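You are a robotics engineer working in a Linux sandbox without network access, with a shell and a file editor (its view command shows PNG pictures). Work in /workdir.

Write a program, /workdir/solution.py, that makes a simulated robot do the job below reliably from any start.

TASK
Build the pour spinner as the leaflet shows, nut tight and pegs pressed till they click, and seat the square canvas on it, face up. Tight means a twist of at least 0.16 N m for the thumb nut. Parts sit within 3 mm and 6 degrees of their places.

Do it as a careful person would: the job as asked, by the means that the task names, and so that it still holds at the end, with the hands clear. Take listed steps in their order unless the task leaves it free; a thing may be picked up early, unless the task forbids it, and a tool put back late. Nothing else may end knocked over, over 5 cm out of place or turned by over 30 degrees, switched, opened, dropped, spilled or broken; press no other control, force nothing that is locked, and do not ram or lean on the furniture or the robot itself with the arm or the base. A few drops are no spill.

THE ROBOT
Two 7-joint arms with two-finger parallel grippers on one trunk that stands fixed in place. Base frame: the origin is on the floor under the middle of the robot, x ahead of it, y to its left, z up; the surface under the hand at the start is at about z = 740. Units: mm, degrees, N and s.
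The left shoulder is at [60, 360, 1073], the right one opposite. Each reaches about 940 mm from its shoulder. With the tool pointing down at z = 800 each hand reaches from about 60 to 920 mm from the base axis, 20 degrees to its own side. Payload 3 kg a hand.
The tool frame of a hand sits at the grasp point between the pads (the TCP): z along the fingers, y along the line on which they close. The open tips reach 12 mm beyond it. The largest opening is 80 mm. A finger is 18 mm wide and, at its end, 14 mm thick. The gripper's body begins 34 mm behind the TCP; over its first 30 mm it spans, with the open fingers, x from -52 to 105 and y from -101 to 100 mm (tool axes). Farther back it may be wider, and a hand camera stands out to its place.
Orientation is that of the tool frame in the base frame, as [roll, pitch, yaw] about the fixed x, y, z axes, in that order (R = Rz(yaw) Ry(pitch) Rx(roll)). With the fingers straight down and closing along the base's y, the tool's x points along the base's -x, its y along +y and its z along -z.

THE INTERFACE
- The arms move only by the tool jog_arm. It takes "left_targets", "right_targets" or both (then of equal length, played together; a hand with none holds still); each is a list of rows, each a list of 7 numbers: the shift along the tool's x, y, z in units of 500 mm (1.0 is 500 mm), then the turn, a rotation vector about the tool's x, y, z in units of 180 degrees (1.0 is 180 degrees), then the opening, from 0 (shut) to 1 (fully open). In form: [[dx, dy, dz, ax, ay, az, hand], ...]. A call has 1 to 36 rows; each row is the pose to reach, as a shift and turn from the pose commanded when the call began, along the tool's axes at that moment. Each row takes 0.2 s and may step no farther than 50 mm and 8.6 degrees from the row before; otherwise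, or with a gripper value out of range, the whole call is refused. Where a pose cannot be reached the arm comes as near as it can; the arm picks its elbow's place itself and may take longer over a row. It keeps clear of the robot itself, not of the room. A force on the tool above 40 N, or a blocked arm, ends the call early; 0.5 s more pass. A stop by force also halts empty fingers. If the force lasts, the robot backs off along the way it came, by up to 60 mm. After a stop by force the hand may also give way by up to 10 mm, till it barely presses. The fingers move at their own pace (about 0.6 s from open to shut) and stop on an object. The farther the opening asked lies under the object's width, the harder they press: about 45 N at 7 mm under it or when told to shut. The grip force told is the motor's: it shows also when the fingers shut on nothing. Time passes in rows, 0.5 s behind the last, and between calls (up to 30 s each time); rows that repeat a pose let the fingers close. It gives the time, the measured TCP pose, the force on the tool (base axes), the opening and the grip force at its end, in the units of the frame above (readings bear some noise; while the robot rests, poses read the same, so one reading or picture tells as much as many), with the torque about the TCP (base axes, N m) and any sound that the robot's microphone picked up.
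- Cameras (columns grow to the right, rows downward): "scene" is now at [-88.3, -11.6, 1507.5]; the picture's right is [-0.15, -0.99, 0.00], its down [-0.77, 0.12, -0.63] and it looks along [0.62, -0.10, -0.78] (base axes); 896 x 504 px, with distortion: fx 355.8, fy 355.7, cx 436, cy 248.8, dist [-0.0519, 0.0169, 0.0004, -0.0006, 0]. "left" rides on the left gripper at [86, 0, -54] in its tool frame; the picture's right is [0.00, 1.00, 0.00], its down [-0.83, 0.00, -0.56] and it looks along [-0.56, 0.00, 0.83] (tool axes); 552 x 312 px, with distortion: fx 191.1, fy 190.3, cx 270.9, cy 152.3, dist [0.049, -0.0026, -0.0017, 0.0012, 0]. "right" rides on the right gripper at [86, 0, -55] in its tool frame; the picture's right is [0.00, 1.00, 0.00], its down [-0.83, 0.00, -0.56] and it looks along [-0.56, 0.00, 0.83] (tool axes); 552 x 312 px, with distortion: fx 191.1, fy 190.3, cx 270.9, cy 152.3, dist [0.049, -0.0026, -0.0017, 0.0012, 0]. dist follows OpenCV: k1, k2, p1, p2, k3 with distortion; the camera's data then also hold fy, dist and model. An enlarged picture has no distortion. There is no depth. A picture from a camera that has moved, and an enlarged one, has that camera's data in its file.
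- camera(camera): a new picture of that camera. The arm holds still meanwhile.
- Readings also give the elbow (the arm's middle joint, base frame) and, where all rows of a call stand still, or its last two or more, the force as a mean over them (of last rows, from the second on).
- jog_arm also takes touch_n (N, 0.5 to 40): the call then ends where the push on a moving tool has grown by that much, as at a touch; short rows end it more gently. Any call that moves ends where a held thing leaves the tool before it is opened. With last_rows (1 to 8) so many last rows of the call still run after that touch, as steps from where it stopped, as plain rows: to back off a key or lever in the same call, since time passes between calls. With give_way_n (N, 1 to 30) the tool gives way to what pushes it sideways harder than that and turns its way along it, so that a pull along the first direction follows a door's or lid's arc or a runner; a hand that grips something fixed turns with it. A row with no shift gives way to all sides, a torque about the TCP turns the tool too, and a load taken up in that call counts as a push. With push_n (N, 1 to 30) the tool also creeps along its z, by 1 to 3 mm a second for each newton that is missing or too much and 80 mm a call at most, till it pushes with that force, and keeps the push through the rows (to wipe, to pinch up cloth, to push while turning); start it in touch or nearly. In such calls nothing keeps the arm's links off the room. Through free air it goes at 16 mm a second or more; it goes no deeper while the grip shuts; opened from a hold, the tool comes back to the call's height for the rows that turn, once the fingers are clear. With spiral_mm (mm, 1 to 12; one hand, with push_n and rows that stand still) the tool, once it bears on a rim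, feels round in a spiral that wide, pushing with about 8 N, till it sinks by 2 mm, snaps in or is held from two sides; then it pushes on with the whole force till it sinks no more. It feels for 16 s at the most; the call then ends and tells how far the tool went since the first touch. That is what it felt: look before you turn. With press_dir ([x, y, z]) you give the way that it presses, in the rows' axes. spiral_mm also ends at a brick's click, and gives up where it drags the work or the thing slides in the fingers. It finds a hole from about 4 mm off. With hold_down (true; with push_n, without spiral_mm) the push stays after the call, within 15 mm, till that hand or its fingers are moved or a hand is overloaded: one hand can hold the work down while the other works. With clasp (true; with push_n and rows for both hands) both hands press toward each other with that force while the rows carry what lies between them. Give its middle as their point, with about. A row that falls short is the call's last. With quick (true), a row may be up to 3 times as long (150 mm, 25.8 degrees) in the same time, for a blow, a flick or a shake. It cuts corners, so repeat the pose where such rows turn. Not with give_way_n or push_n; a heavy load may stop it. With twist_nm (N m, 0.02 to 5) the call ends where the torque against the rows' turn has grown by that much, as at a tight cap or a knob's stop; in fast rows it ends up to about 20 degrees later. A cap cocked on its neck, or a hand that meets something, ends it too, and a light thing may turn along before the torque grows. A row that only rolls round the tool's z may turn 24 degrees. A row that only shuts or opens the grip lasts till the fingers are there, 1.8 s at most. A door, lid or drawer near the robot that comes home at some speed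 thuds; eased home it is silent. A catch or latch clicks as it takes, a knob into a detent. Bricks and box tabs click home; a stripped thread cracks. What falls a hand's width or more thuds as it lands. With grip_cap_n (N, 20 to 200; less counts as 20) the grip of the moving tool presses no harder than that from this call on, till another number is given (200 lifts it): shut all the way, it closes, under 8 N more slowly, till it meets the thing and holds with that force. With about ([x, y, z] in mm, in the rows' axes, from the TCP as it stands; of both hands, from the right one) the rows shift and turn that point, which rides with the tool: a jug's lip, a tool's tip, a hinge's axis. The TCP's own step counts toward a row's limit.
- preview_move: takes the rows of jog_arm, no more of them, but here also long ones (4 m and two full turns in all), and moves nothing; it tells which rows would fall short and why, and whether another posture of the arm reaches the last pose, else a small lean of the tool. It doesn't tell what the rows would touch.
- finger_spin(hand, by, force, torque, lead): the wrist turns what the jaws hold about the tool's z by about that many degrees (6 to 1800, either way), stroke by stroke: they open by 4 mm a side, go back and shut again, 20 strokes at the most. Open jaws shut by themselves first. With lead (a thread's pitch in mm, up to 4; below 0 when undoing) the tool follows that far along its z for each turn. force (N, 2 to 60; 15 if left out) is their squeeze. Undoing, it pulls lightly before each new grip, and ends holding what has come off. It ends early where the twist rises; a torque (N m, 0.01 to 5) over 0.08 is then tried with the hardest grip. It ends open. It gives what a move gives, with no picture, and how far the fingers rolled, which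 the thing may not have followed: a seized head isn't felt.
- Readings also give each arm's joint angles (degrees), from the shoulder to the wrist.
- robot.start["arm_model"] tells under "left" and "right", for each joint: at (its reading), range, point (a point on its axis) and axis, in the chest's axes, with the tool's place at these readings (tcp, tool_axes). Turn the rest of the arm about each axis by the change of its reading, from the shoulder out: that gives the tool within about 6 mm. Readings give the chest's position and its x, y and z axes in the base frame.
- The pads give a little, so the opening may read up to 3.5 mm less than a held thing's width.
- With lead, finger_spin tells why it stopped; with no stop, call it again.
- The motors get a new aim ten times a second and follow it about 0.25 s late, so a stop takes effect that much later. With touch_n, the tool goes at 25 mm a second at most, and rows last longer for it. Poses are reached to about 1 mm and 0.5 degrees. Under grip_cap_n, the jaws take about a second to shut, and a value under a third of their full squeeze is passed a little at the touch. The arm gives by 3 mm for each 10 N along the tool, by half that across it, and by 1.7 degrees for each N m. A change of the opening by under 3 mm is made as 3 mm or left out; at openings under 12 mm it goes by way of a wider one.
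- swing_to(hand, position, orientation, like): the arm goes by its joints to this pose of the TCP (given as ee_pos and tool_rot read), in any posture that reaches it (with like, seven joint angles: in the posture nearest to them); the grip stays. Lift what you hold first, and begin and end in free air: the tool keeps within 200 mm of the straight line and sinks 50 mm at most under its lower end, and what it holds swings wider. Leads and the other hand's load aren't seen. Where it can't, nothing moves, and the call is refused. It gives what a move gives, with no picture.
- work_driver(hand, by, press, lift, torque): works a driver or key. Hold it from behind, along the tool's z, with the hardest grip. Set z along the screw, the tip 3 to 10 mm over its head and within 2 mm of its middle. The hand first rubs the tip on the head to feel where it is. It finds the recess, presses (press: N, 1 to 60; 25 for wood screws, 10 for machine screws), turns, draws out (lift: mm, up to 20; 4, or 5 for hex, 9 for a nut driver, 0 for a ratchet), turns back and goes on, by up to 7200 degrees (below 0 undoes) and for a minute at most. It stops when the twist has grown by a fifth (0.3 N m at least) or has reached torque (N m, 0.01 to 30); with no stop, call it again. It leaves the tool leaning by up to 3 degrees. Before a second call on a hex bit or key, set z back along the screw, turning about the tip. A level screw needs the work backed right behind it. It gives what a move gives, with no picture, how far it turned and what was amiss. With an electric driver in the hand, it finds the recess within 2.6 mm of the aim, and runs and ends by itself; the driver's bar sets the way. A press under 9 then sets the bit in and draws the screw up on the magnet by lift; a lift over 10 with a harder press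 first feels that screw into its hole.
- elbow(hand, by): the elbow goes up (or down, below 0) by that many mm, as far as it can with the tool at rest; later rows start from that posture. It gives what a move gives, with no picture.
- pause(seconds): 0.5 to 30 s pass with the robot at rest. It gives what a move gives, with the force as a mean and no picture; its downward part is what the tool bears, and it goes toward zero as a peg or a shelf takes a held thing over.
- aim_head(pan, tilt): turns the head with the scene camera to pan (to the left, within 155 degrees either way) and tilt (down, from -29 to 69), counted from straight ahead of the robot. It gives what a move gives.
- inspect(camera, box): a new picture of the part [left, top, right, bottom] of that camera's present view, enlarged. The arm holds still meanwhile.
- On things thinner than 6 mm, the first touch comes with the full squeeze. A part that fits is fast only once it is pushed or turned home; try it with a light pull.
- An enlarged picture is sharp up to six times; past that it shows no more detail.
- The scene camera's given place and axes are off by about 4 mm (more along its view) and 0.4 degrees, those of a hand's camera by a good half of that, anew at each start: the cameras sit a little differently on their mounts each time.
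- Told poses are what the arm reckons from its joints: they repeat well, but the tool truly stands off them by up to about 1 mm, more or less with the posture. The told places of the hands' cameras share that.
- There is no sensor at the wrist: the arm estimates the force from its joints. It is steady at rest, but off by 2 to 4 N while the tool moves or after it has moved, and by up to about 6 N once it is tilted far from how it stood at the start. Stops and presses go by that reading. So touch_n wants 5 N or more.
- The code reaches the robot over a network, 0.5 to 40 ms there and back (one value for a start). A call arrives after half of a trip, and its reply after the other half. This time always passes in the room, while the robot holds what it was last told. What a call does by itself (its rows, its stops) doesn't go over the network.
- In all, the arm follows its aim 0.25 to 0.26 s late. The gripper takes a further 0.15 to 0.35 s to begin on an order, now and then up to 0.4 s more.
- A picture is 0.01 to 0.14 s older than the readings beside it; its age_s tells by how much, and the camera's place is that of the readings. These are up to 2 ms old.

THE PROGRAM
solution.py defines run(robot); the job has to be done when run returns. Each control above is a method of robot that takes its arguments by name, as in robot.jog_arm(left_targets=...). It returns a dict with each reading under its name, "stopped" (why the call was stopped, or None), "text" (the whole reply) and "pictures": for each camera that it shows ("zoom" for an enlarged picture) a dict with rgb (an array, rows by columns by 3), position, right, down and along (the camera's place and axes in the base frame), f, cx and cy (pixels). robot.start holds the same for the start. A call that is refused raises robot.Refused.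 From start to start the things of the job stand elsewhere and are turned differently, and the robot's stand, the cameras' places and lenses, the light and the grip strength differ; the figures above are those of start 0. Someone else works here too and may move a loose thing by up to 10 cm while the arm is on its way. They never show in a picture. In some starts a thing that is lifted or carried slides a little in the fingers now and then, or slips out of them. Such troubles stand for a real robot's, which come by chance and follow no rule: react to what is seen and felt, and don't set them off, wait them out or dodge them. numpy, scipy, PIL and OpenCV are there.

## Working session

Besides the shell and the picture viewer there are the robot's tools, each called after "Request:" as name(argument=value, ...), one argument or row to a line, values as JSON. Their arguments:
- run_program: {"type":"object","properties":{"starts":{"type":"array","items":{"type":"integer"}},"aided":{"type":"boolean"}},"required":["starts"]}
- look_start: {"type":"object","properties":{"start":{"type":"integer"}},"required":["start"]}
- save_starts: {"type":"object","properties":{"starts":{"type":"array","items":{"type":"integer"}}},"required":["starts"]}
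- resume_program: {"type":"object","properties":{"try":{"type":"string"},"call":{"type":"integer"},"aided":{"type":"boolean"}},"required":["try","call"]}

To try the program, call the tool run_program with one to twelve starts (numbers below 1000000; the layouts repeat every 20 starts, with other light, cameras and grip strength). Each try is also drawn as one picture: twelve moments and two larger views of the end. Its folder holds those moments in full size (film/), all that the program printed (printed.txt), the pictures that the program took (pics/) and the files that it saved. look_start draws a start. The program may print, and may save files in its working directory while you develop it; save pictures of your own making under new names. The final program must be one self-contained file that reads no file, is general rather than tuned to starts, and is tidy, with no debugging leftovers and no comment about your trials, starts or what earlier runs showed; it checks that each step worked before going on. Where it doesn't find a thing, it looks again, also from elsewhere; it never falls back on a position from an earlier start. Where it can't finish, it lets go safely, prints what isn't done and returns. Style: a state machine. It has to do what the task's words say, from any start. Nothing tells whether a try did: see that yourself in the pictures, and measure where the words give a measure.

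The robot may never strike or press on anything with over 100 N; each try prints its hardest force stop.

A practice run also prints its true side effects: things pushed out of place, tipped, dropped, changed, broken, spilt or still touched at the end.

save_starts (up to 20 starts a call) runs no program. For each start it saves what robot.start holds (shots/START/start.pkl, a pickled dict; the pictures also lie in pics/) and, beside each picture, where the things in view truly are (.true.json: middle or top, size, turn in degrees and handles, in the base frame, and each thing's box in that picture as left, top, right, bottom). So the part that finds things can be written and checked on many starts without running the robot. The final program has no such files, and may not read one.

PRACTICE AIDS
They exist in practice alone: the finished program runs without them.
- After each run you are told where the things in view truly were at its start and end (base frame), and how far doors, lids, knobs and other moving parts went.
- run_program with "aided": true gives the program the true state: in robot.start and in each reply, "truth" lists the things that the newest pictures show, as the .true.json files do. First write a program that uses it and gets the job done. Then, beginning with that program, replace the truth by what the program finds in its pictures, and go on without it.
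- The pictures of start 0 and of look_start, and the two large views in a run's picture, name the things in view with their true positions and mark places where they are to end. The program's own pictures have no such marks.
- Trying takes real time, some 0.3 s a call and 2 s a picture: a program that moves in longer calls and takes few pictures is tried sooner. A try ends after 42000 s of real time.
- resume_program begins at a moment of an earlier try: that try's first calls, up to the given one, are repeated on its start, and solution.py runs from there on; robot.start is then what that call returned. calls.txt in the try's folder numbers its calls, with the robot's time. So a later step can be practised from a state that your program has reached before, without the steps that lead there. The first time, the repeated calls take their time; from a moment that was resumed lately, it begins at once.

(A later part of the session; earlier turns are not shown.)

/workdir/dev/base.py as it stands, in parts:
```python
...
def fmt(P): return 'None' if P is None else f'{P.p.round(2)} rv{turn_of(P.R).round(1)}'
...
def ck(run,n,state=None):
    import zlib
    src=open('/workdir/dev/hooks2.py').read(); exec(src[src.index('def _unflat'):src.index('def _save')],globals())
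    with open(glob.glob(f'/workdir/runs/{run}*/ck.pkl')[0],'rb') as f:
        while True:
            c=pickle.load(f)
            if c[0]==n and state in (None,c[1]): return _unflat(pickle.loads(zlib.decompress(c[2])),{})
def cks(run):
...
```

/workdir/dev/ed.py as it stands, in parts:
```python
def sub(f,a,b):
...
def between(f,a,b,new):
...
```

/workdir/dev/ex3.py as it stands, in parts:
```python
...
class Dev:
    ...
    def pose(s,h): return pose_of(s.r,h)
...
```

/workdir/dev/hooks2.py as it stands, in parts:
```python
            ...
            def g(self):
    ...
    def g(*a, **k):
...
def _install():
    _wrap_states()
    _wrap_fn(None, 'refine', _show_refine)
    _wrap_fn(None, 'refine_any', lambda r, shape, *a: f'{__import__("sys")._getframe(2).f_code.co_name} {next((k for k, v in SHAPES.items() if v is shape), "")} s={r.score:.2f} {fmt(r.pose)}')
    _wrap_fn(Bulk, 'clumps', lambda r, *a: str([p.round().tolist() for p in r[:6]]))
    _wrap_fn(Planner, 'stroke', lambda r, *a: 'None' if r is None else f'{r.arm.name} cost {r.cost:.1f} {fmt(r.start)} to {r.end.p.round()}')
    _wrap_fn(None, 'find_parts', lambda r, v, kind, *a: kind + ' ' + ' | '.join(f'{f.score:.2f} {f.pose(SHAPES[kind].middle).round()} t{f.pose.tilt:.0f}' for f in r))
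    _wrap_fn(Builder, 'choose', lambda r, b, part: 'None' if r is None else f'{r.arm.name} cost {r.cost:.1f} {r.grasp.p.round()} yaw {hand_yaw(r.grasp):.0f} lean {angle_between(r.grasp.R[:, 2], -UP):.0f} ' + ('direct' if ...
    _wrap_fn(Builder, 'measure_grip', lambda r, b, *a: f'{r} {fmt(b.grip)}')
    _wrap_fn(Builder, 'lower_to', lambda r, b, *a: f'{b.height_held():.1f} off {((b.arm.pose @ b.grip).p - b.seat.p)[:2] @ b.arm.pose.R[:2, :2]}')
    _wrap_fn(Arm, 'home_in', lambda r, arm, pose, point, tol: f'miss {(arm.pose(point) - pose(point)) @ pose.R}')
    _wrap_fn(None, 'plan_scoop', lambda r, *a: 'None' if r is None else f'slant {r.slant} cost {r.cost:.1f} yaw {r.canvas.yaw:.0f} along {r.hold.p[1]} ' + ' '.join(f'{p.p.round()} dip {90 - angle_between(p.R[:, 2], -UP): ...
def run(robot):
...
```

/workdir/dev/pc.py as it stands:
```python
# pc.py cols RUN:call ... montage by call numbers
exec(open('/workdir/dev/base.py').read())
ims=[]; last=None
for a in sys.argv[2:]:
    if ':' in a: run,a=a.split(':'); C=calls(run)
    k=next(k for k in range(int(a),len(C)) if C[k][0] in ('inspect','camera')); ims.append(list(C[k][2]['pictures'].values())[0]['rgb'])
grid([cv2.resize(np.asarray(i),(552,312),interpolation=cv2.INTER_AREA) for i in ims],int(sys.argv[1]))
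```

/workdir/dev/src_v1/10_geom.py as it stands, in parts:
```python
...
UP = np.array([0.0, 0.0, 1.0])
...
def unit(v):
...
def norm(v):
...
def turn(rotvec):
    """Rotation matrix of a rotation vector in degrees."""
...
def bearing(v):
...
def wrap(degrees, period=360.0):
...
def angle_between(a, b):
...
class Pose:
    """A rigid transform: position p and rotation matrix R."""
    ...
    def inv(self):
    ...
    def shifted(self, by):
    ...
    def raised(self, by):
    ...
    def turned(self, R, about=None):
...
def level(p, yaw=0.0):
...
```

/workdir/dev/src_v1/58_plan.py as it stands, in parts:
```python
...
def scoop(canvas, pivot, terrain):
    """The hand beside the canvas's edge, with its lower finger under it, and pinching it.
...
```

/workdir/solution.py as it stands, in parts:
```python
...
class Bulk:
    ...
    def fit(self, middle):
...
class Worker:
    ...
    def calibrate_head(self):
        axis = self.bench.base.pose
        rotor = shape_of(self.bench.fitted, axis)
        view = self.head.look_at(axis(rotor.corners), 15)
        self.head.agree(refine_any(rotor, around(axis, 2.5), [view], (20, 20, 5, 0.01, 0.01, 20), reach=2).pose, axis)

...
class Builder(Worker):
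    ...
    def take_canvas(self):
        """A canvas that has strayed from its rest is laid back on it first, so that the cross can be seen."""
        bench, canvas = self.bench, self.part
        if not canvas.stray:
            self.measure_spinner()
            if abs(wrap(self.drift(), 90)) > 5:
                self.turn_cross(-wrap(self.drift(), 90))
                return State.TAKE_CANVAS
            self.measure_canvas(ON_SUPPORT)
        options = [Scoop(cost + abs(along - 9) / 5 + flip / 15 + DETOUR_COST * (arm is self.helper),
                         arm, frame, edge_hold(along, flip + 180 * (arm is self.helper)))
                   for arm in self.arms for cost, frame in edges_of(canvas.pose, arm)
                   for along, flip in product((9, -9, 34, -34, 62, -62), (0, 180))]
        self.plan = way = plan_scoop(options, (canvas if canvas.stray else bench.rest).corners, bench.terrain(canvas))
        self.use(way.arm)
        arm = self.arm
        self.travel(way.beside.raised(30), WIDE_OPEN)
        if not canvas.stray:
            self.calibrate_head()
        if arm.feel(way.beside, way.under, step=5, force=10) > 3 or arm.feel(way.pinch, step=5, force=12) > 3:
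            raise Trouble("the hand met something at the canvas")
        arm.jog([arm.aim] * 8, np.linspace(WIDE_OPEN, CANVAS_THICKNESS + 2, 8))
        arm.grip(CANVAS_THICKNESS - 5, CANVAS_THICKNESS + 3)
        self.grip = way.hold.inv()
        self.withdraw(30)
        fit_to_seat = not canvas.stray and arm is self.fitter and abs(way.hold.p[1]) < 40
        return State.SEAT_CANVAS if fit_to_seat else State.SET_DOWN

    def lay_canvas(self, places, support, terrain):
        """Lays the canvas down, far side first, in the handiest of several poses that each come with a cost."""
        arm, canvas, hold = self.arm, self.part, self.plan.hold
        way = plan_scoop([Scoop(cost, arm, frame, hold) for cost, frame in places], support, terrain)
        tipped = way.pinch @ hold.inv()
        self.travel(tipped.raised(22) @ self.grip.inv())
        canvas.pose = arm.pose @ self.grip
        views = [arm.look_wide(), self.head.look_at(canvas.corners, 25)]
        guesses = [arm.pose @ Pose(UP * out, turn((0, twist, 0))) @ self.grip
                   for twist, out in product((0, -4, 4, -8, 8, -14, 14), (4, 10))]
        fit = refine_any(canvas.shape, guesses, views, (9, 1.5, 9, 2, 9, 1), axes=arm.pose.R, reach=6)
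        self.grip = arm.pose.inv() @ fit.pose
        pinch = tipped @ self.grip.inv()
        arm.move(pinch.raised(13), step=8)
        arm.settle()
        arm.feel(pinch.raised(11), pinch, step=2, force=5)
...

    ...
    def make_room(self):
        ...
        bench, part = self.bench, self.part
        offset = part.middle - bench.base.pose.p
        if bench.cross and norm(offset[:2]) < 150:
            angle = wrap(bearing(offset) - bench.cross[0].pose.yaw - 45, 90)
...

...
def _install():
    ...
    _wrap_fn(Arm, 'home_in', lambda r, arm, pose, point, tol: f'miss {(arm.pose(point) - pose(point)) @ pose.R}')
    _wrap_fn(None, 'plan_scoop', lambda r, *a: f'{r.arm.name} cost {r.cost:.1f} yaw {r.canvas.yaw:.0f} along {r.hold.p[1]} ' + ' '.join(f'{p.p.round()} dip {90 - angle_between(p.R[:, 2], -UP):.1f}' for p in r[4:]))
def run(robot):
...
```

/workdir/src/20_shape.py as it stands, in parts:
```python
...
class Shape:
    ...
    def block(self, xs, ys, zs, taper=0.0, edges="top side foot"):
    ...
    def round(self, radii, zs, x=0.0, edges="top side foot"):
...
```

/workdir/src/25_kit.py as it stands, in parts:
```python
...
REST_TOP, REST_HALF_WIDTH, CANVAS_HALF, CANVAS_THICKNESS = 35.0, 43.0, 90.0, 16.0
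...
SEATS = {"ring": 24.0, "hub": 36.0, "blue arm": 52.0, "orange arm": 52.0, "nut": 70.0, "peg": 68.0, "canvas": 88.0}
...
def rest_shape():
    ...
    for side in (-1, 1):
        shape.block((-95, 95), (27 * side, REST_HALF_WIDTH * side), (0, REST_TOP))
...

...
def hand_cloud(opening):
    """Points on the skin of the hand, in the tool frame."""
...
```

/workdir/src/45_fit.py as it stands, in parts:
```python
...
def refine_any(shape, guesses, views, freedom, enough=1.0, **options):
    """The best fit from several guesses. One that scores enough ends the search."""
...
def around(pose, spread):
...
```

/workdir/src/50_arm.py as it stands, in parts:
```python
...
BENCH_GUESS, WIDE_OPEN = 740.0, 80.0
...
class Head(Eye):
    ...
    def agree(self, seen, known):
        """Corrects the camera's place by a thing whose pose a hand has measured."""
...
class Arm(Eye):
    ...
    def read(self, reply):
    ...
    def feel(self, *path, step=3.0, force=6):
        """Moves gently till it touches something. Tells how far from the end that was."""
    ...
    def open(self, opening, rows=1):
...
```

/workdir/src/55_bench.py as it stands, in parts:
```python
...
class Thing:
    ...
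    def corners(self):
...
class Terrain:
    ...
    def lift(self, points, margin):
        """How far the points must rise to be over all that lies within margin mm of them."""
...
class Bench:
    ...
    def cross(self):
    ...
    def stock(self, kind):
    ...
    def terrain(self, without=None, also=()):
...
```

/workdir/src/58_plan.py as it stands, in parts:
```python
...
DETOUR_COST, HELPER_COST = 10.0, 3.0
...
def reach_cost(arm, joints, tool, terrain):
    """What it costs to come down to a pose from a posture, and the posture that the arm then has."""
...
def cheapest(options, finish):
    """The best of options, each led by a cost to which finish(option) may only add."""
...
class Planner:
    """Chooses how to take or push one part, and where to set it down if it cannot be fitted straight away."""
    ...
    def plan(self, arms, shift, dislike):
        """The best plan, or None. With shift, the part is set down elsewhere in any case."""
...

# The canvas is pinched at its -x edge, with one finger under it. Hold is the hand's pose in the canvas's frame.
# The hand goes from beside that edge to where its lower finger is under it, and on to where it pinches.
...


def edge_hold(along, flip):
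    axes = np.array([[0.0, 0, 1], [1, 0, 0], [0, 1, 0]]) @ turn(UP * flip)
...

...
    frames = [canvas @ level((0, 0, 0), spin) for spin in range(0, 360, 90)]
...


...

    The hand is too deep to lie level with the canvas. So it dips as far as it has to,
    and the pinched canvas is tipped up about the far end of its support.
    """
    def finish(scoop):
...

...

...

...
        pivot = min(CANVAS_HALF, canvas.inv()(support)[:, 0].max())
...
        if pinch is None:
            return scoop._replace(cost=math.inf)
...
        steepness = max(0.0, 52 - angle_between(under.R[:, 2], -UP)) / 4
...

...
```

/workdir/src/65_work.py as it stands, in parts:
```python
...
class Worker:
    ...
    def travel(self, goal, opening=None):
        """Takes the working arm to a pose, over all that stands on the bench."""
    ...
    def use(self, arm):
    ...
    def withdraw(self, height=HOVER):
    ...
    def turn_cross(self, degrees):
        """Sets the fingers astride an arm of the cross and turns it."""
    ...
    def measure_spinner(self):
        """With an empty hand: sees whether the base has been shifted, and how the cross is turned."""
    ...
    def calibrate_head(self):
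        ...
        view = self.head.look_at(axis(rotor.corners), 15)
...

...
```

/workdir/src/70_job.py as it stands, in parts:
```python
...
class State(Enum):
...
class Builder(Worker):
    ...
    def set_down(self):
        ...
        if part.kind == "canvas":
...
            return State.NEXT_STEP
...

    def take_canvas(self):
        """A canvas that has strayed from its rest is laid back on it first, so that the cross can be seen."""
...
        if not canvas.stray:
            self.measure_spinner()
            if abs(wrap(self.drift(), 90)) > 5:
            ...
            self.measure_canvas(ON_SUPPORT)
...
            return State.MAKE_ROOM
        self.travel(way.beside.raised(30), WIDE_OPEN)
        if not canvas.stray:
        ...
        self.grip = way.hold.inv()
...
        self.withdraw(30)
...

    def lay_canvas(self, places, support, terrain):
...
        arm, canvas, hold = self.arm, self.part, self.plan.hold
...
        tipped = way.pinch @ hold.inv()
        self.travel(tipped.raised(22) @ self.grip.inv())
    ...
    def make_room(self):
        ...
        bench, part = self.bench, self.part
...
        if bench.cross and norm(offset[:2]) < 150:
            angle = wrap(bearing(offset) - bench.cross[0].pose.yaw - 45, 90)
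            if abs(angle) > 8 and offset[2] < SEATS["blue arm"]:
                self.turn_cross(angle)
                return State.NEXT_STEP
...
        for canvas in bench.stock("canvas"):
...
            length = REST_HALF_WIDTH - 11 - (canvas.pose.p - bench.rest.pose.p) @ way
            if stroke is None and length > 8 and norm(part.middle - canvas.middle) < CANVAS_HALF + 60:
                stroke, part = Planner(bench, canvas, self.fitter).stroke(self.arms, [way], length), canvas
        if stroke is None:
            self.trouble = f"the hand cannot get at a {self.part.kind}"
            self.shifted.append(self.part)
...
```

View /workdir/pics/m.png

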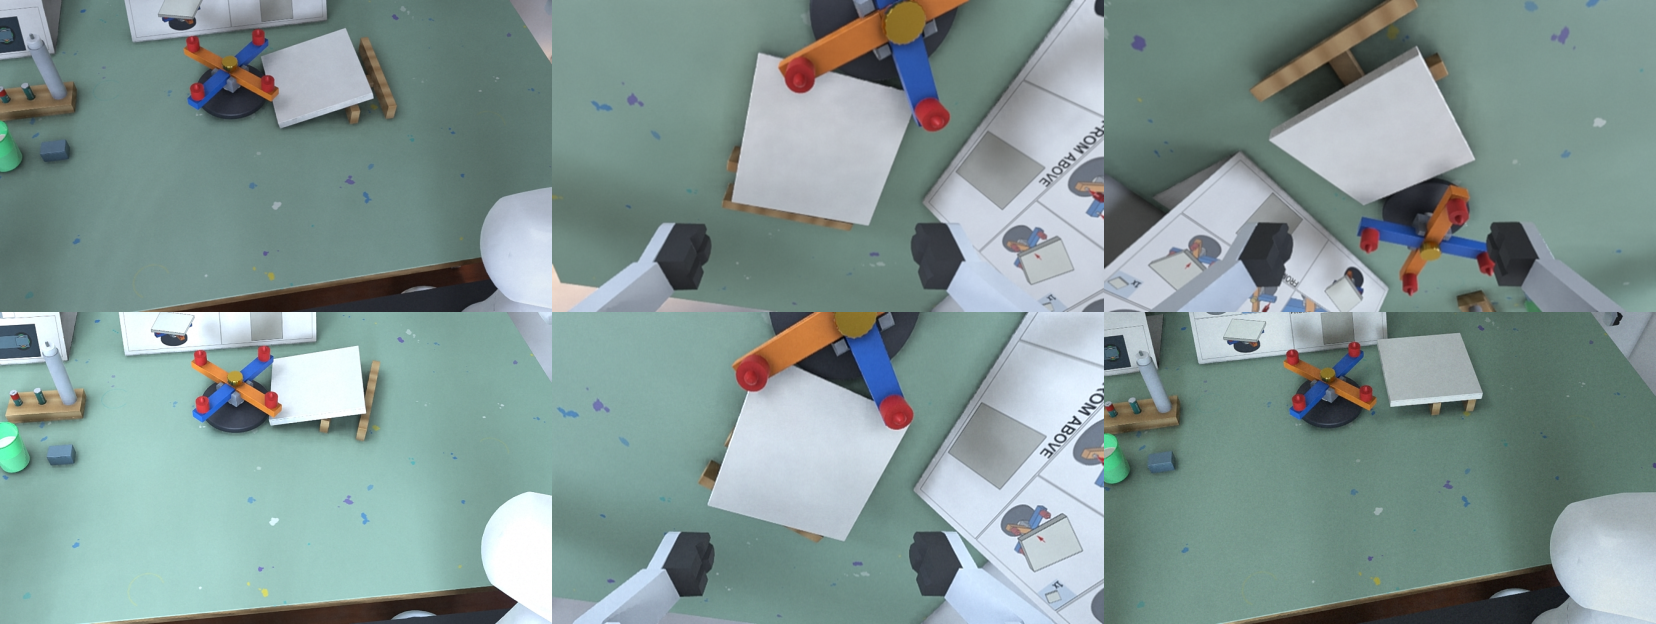

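```bash
cd /workdir && python3 - <<'E'
exec(open('dev/ed.py').read())
between('58_plan.py','# The canvas is pinched at its -x edge','def edge_hold','''# The canvas is pinched at its -x edge, with one finger under it. Hold is the hand's pose in the canvas's frame.
# The hand goes from beside that edge to where its lower finger is under it, and on to where it pinches.
# Slant is the share of that way in which it moves along its fingers, like a shovel, rather than along the canvas.
Scoop = namedtuple("Scoop", "cost canvas hold slant beside under pinch", defaults=[0, None, None, None])


''')
between('58_plan.py','def edges_of','','''def edges_of(canvas):
    """The canvas's frame for each of its edges, with a cost. The handiest edge is the one to the right."""
    frames = [canvas @ level((0, 0, 0), spin) for spin in range(0, 360, 90)]
    return [(abs(wrap(frame.yaw - 80)) / 15, frame) for frame in frames]


def plan_scoop(arm, options, support, terrain):
    """The best of several ways to take the canvas off the points support, or to lay it on them; or None.

    The hand is too deep to lie level with the canvas. So it dips as far as it has to,
    and the pinched canvas is tipped up about the far end of its support.
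    """
    def finish(scoop):
        def dips(pose, about):
            return (pose.turned(turn(angle * canvas.R[:, 1]), canvas(about)) for angle in np.arange(3, 55, 0.5))

        def beside(hand):
            return hand.shifted(-33 * (scoop.slant * hand.R[:, 2] + (1 - scoop.slant) * canvas.R[:, 0]))

        def clear(opening, *hands):
            return all(terrain.lift(hand(hand_cloud(opening)), 2) < -2.5 for hand in hands)

        canvas, flat, gap = scoop.canvas, scoop.canvas @ scoop.hold, 4.0
        gaping = flat.shifted(canvas.R[:, 2] * ((WIDE_OPEN - CANVAS_THICKNESS) / 2 - gap))
        pivot = min(CANVAS_HALF, canvas.inv()(support)[:, 0].max())
        under = next((hand for hand in dips(gaping, (5 - CANVAS_HALF, 0, -gap))
                      if clear(WIDE_OPEN, hand, beside(hand))), None)
        pinch = under and next((hand for hand in dips(flat, (pivot, 0, 0)) if clear(CANVAS_THICKNESS, hand)), None)
        if pinch is None:
            return scoop._replace(cost=math.inf)
        strain = max(reach_cost(arm, arm.joints, pose, terrain)[0] for pose in (beside(under), pinch))
        steepness = max(0.0, 52 - angle_between(under.R[:, 2], -UP)) / 4
        return scoop._replace(cost=scoop.cost + strain + steepness, beside=beside(under), under=under, pinch=pinch)

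    return cheapest(options, finish)
''')
between('70_job.py','        options = [Scoop(cost + abs(along - 9)','        self.travel(way.beside.raised(30)','''        options = [Scoop(cost + abs(along - 9) / 5 + flip / 15 + 4 * slant, frame, edge_hold(along, flip), slant)
                   for cost, frame in edges_of(canvas.pose)
                   for along, flip, slant in product((9, -9, 22, -22, 36, -36, 62, -62), (0, 180), (0, 0.8))]
        self.plan = way = plan_scoop(arm, options, (canvas if canvas.stray else bench.rest).corners, bench.terrain(canvas))
        if way is None:
            return State.MAKE_ROOM
''')
sub('70_job.py','''        bench, canvas = self.bench, self.part
        if not canvas.stray:
            self.measure_spinner()''','''        arm, bench, canvas = self.fitter, self.bench, self.part
        self.use(arm)
        if not canvas.stray:
            self.measure_spinner()''')
sub('70_job.py','''        self.withdraw(30)
        fit_to_seat = not canvas.stray and arm is self.fitter and abs(way.hold.p[1]) < 40
        return State.SEAT_CANVAS if fit_to_seat else State.SET_DOWN''','''        if canvas.corners[:, 2].min() < bench.z + REST_TOP - 8:
            arm.feel(arm.aim @ Pose(-UP * 30), step=5, force=10)
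        self.withdraw(30)
        return State.SET_DOWN if canvas.stray or abs(way.hold.p[1]) > 40 else State.SEAT_CANVAS''')
sub('70_job.py','''        way = plan_scoop([Scoop(cost, arm, frame, hold) for cost, frame in places], support, terrain)
''','''        way = plan_scoop(arm, [Scoop(cost, frame, hold) for cost, frame in places], support, terrain) or self.plan
''')
sub('70_job.py','''        """Lays the canvas down, far side first, in the handiest of several poses that each come with a cost."""''','''        """Lays the canvas down, far side first, in the handiest of several poses, or else back where it was."""''')
sub('70_job.py','''            places = edges_of(bench.rest.pose.raised(REST_TOP), arm) + [(5 * DETOUR_COST, self.plan.canvas)]
            self.lay_canvas(places, bench.rest.corners, bench.terrain(part))''','''            self.lay_canvas(edges_of(bench.rest.pose.raised(REST_TOP)), bench.rest.corners, bench.terrain(part))''')
between('70_job.py','        offset = part.middle - bench.base.pose.p\n        if bench.cross','        if stroke is None:\n            self.trouble','''        offset, home = part.middle - bench.base.pose.p, (bench.rest.pose.p - part.middle) * (1, 1, 0)
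        if bench.cross and norm(offset[:2]) < 150:
            angle = wrap(bearing(offset) - bench.cross[0].pose.yaw - 45, 90)
            if abs(angle) > 8 and offset[2] < SEATS["blue arm"]:
                self.turn_cross(angle)
                return State.NEXT_STEP
        ways, length = ([unit(home)], norm(home)) if part.kind == "canvas" else (map(heading, range(0, 360, 20)), 50)
        stroke = Planner(bench, part, self.fitter).stroke(self.arms, ways, length)
        for canvas in bench.stock("canvas"):
            way = bench.rest.pose.R[:, 1] * np.sign(home @ bench.rest.pose.R[:, 1])
            length = REST_HALF_WIDTH - 11 - (canvas.pose.p - bench.rest.pose.p) @ way
            if stroke is None and length > 8 and norm(part.middle - canvas.middle) < CANVAS_HALF + 60:
                stroke, part = Planner(bench, canvas, self.fitter).stroke(self.arms, [way], length), canvas
''')
sub('65_work.py','''        self.head.agree(refine_any(rotor, around(axis, 2.5), [view], (20, 20, 5, 0.01, 0.01, 20), reach=2).pose, axis)''','''        fit = refine_any(rotor, around(axis, 2.5), [view], (20, 20, 5, 0.01, 0.01, 20), reach=2)
        if fit.score > 0.35:
            self.head.agree(fit.pose, axis)''')
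sub('25_kit.py','''        shape.block((-95, 95), (27 * side, REST_HALF_WIDTH * side), (0, REST_TOP))
    return shape''','''        shape.block((-95, 95), (27 * side, REST_HALF_WIDTH * side), (0, REST_TOP))
    return shape.block((-13, 13), (-27, 27), (0, 16))''')
sub('dev/hooks2.py',"""lambda r, *a: f'{r.arm.name} cost {r.cost:.1f} yaw {r.canvas.yaw:.0f} along""","""lambda r, *a: 'None' if r is None else f'slant {r.slant} cost {r.cost:.1f} yaw {r.canvas.yaw:.0f} along""")
E
cat > dev/c9.py <<'E'
exec(open('/workdir/dev/base.py').read())
for run,N in (('023_start66',1014),('023_start68',955),('023_start80',774),('023_start65',0)):
    self=[g() for n,name,g in cks(run) if n>=N and name=='take_canvas'][N==0]; bench=self.bench; canvas=self.part; t=time.time()
    options = [Scoop(cost + abs(along - 9) / 5 + flip / 15 + 4 * slant, frame, edge_hold(along, flip), slant) for cost, frame in edges_of(canvas.pose) for along, flip, slant in product((9, -9, 22, -22, 36, -36, 62, -62), (0, 180), (0, 0.8))]
    r=plan_scoop(self.fitter,options, (canvas if canvas.stray else bench.rest).corners, bench.terrain(canvas))
    print(run,r and f' cost {r.cost:.1f} slant {r.slant} yaw {r.canvas.yaw:.0f} along {r.hold.p[1]} ' + ' '.join(f'{p.p.round()} dip {90 - angle_between(p.R[:, 2], -UP):.1f}' for p in r[4:]),time.time()-t)
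    home=(bench.rest.pose.p-canvas.middle)*(1,1,0); s=Planner(bench,canvas,self.fitter).stroke(self.arms,[unit(home)],norm(home)); print('   stroke',s and (s.cost,s.arm.name,fmt(s.start),s.end.p))
E
python3 dev/c9.py; grep -n "== " runs/023_start66/dev.txt | awk -F'[][]' '$2>=740 && $2<=900' | cut -d: -f2 | cut -c1-70 | tr '\n' ';'
```

```text
023_start66  cost 17.6 slant 0.8 yaw 92 along -22.0 [ 622. -261.  817.] dip 67.7 [ 621. -245.  791.] dip 67.7 [ 622. -254.  835.] dip 31.2 0.7186686992645264
   stroke None
023_start68  cost 17.2 slant 0.8 yaw 82 along -22.0 [ 636. -265.  820.] dip 68.9 [ 637. -249.  794.] dip 68.9 [ 637. -263.  832.] dip 28.1 0.6709985733032227
   stroke (np.float64(32.92442784219173), 'right', '[712.76  24.86 812.71] rv[-117.7  101.8   33.8]', array([684.67, -45.83, 812.71]))
023_start80 None 1.7558114528656006
   stroke (np.float64(20.189776629866973), 'right', '[ 623.25 -184.27  792.26] rv[-124.   118.1   13. ]', array([ 625.17, -224.25,  792.26]))
023_start65  cost 5.9 slant 0 yaw 45 along -9.0 [ 625. -410.  817.] dip 31.5 [ 648. -387.  812.] dip 31.5 [ 641. -391.  828.] dip 20.2 0.1453089714050293
   stroke (np.float64(20.73562336573474), 'right', '[ 615.15 -218.68  787.08] rv[-42.9 162.8   4.5]', array([ 640.61, -263.68,  787.08]))
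[740] == press_home peg ;[750] == let_go peg ;[753] == check peg ;[754] == next_step peg ;[754] == approach peg [ 439.46 -299.91  753.08] rv[ 37.5  84.2 -37.5];[757] == grasp peg [ 443.67 -301.08  752.93] rv[ 37.   84.4 -37. ];[761] == recover peg ;[765] == review peg ;[771] == search peg ;[776] == next_step peg ;[776] == approach peg [ 506.98 -362.42  753.08] rv[-102.7   39.6  102.;[776] == examine peg ;[791] == next_step peg ;[791] == approach peg [ 510.9  -364.04  752.67] rv[-84.7 -36.5  36.5];[791] == make_room peg ;[795] == review peg ;[800] == search peg ;[804] == next_step peg ;[804] == approach peg [ 507.08 -362.24  753.08] rv[-102.7   39.5  102.;[807] == grasp peg [ 510.6  -364.09  753.08] rv[-101.6   40.8  101.6];[811] == set_down peg ;[812] == recover peg ;[816] == review peg ;[821] == search peg ;[825] == next_step peg ;[825] == approach peg [ 475.74 -175.26  753.08] rv[ 3.8 89.9 -3.8];[825] == examine peg ;[840] == next_step peg ;[840] == approach peg [ 478.53 -175.49  752.54] rv[-30.4  87.3 -37.4];[840] == make_room peg ;[848] == review peg ;[855] == search peg ;[859] == next_step peg ;[859] == approach peg [ 475.65 -175.44  753.08] rv[ 3.1 90.  -3.1];[862] == grasp peg [ 478.36 -175.45  752.96] rv[ 3.6 89.9 -3.6];[866] == set_down peg ;[867] == recover peg ;[871] == review peg ;[876] == search peg ;[880] == next_step peg ;[880] == approach peg [537.3  -84.95 753.08] rv[ 97.8  45.1 -97.8];[880] == examine peg ;[895] == next_step peg ;[895] == approach peg [539.65 -84.91 752.15] rv[ 48.7 -74.9  24.2];[895] == make_room peg ;
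```

```bash
cd /workdir && wc -l src/* && ls runs | tail -20
```

```text
    15 src/00_head.py
   107 src/10_geom.py
   116 src/20_shape.py
   114 src/25_kit.py
    71 src/30_kin.py
   139 src/40_view.py
   230 src/45_fit.py
    71 src/46_bulk.py
   191 src/50_arm.py
   165 src/55_bench.py
   223 src/58_plan.py
   309 src/65_work.py
   523 src/70_job.py
  2274 total
021_start60
021_start61
022_start62
022_start63
022_start64
022_start65
022_start66
022_start67
022_start68
022_start69
023_start62
023_start63
023_start64
023_start65
023_start66
023_start67
023_start68
023_start69
023_start80
023_start81
```

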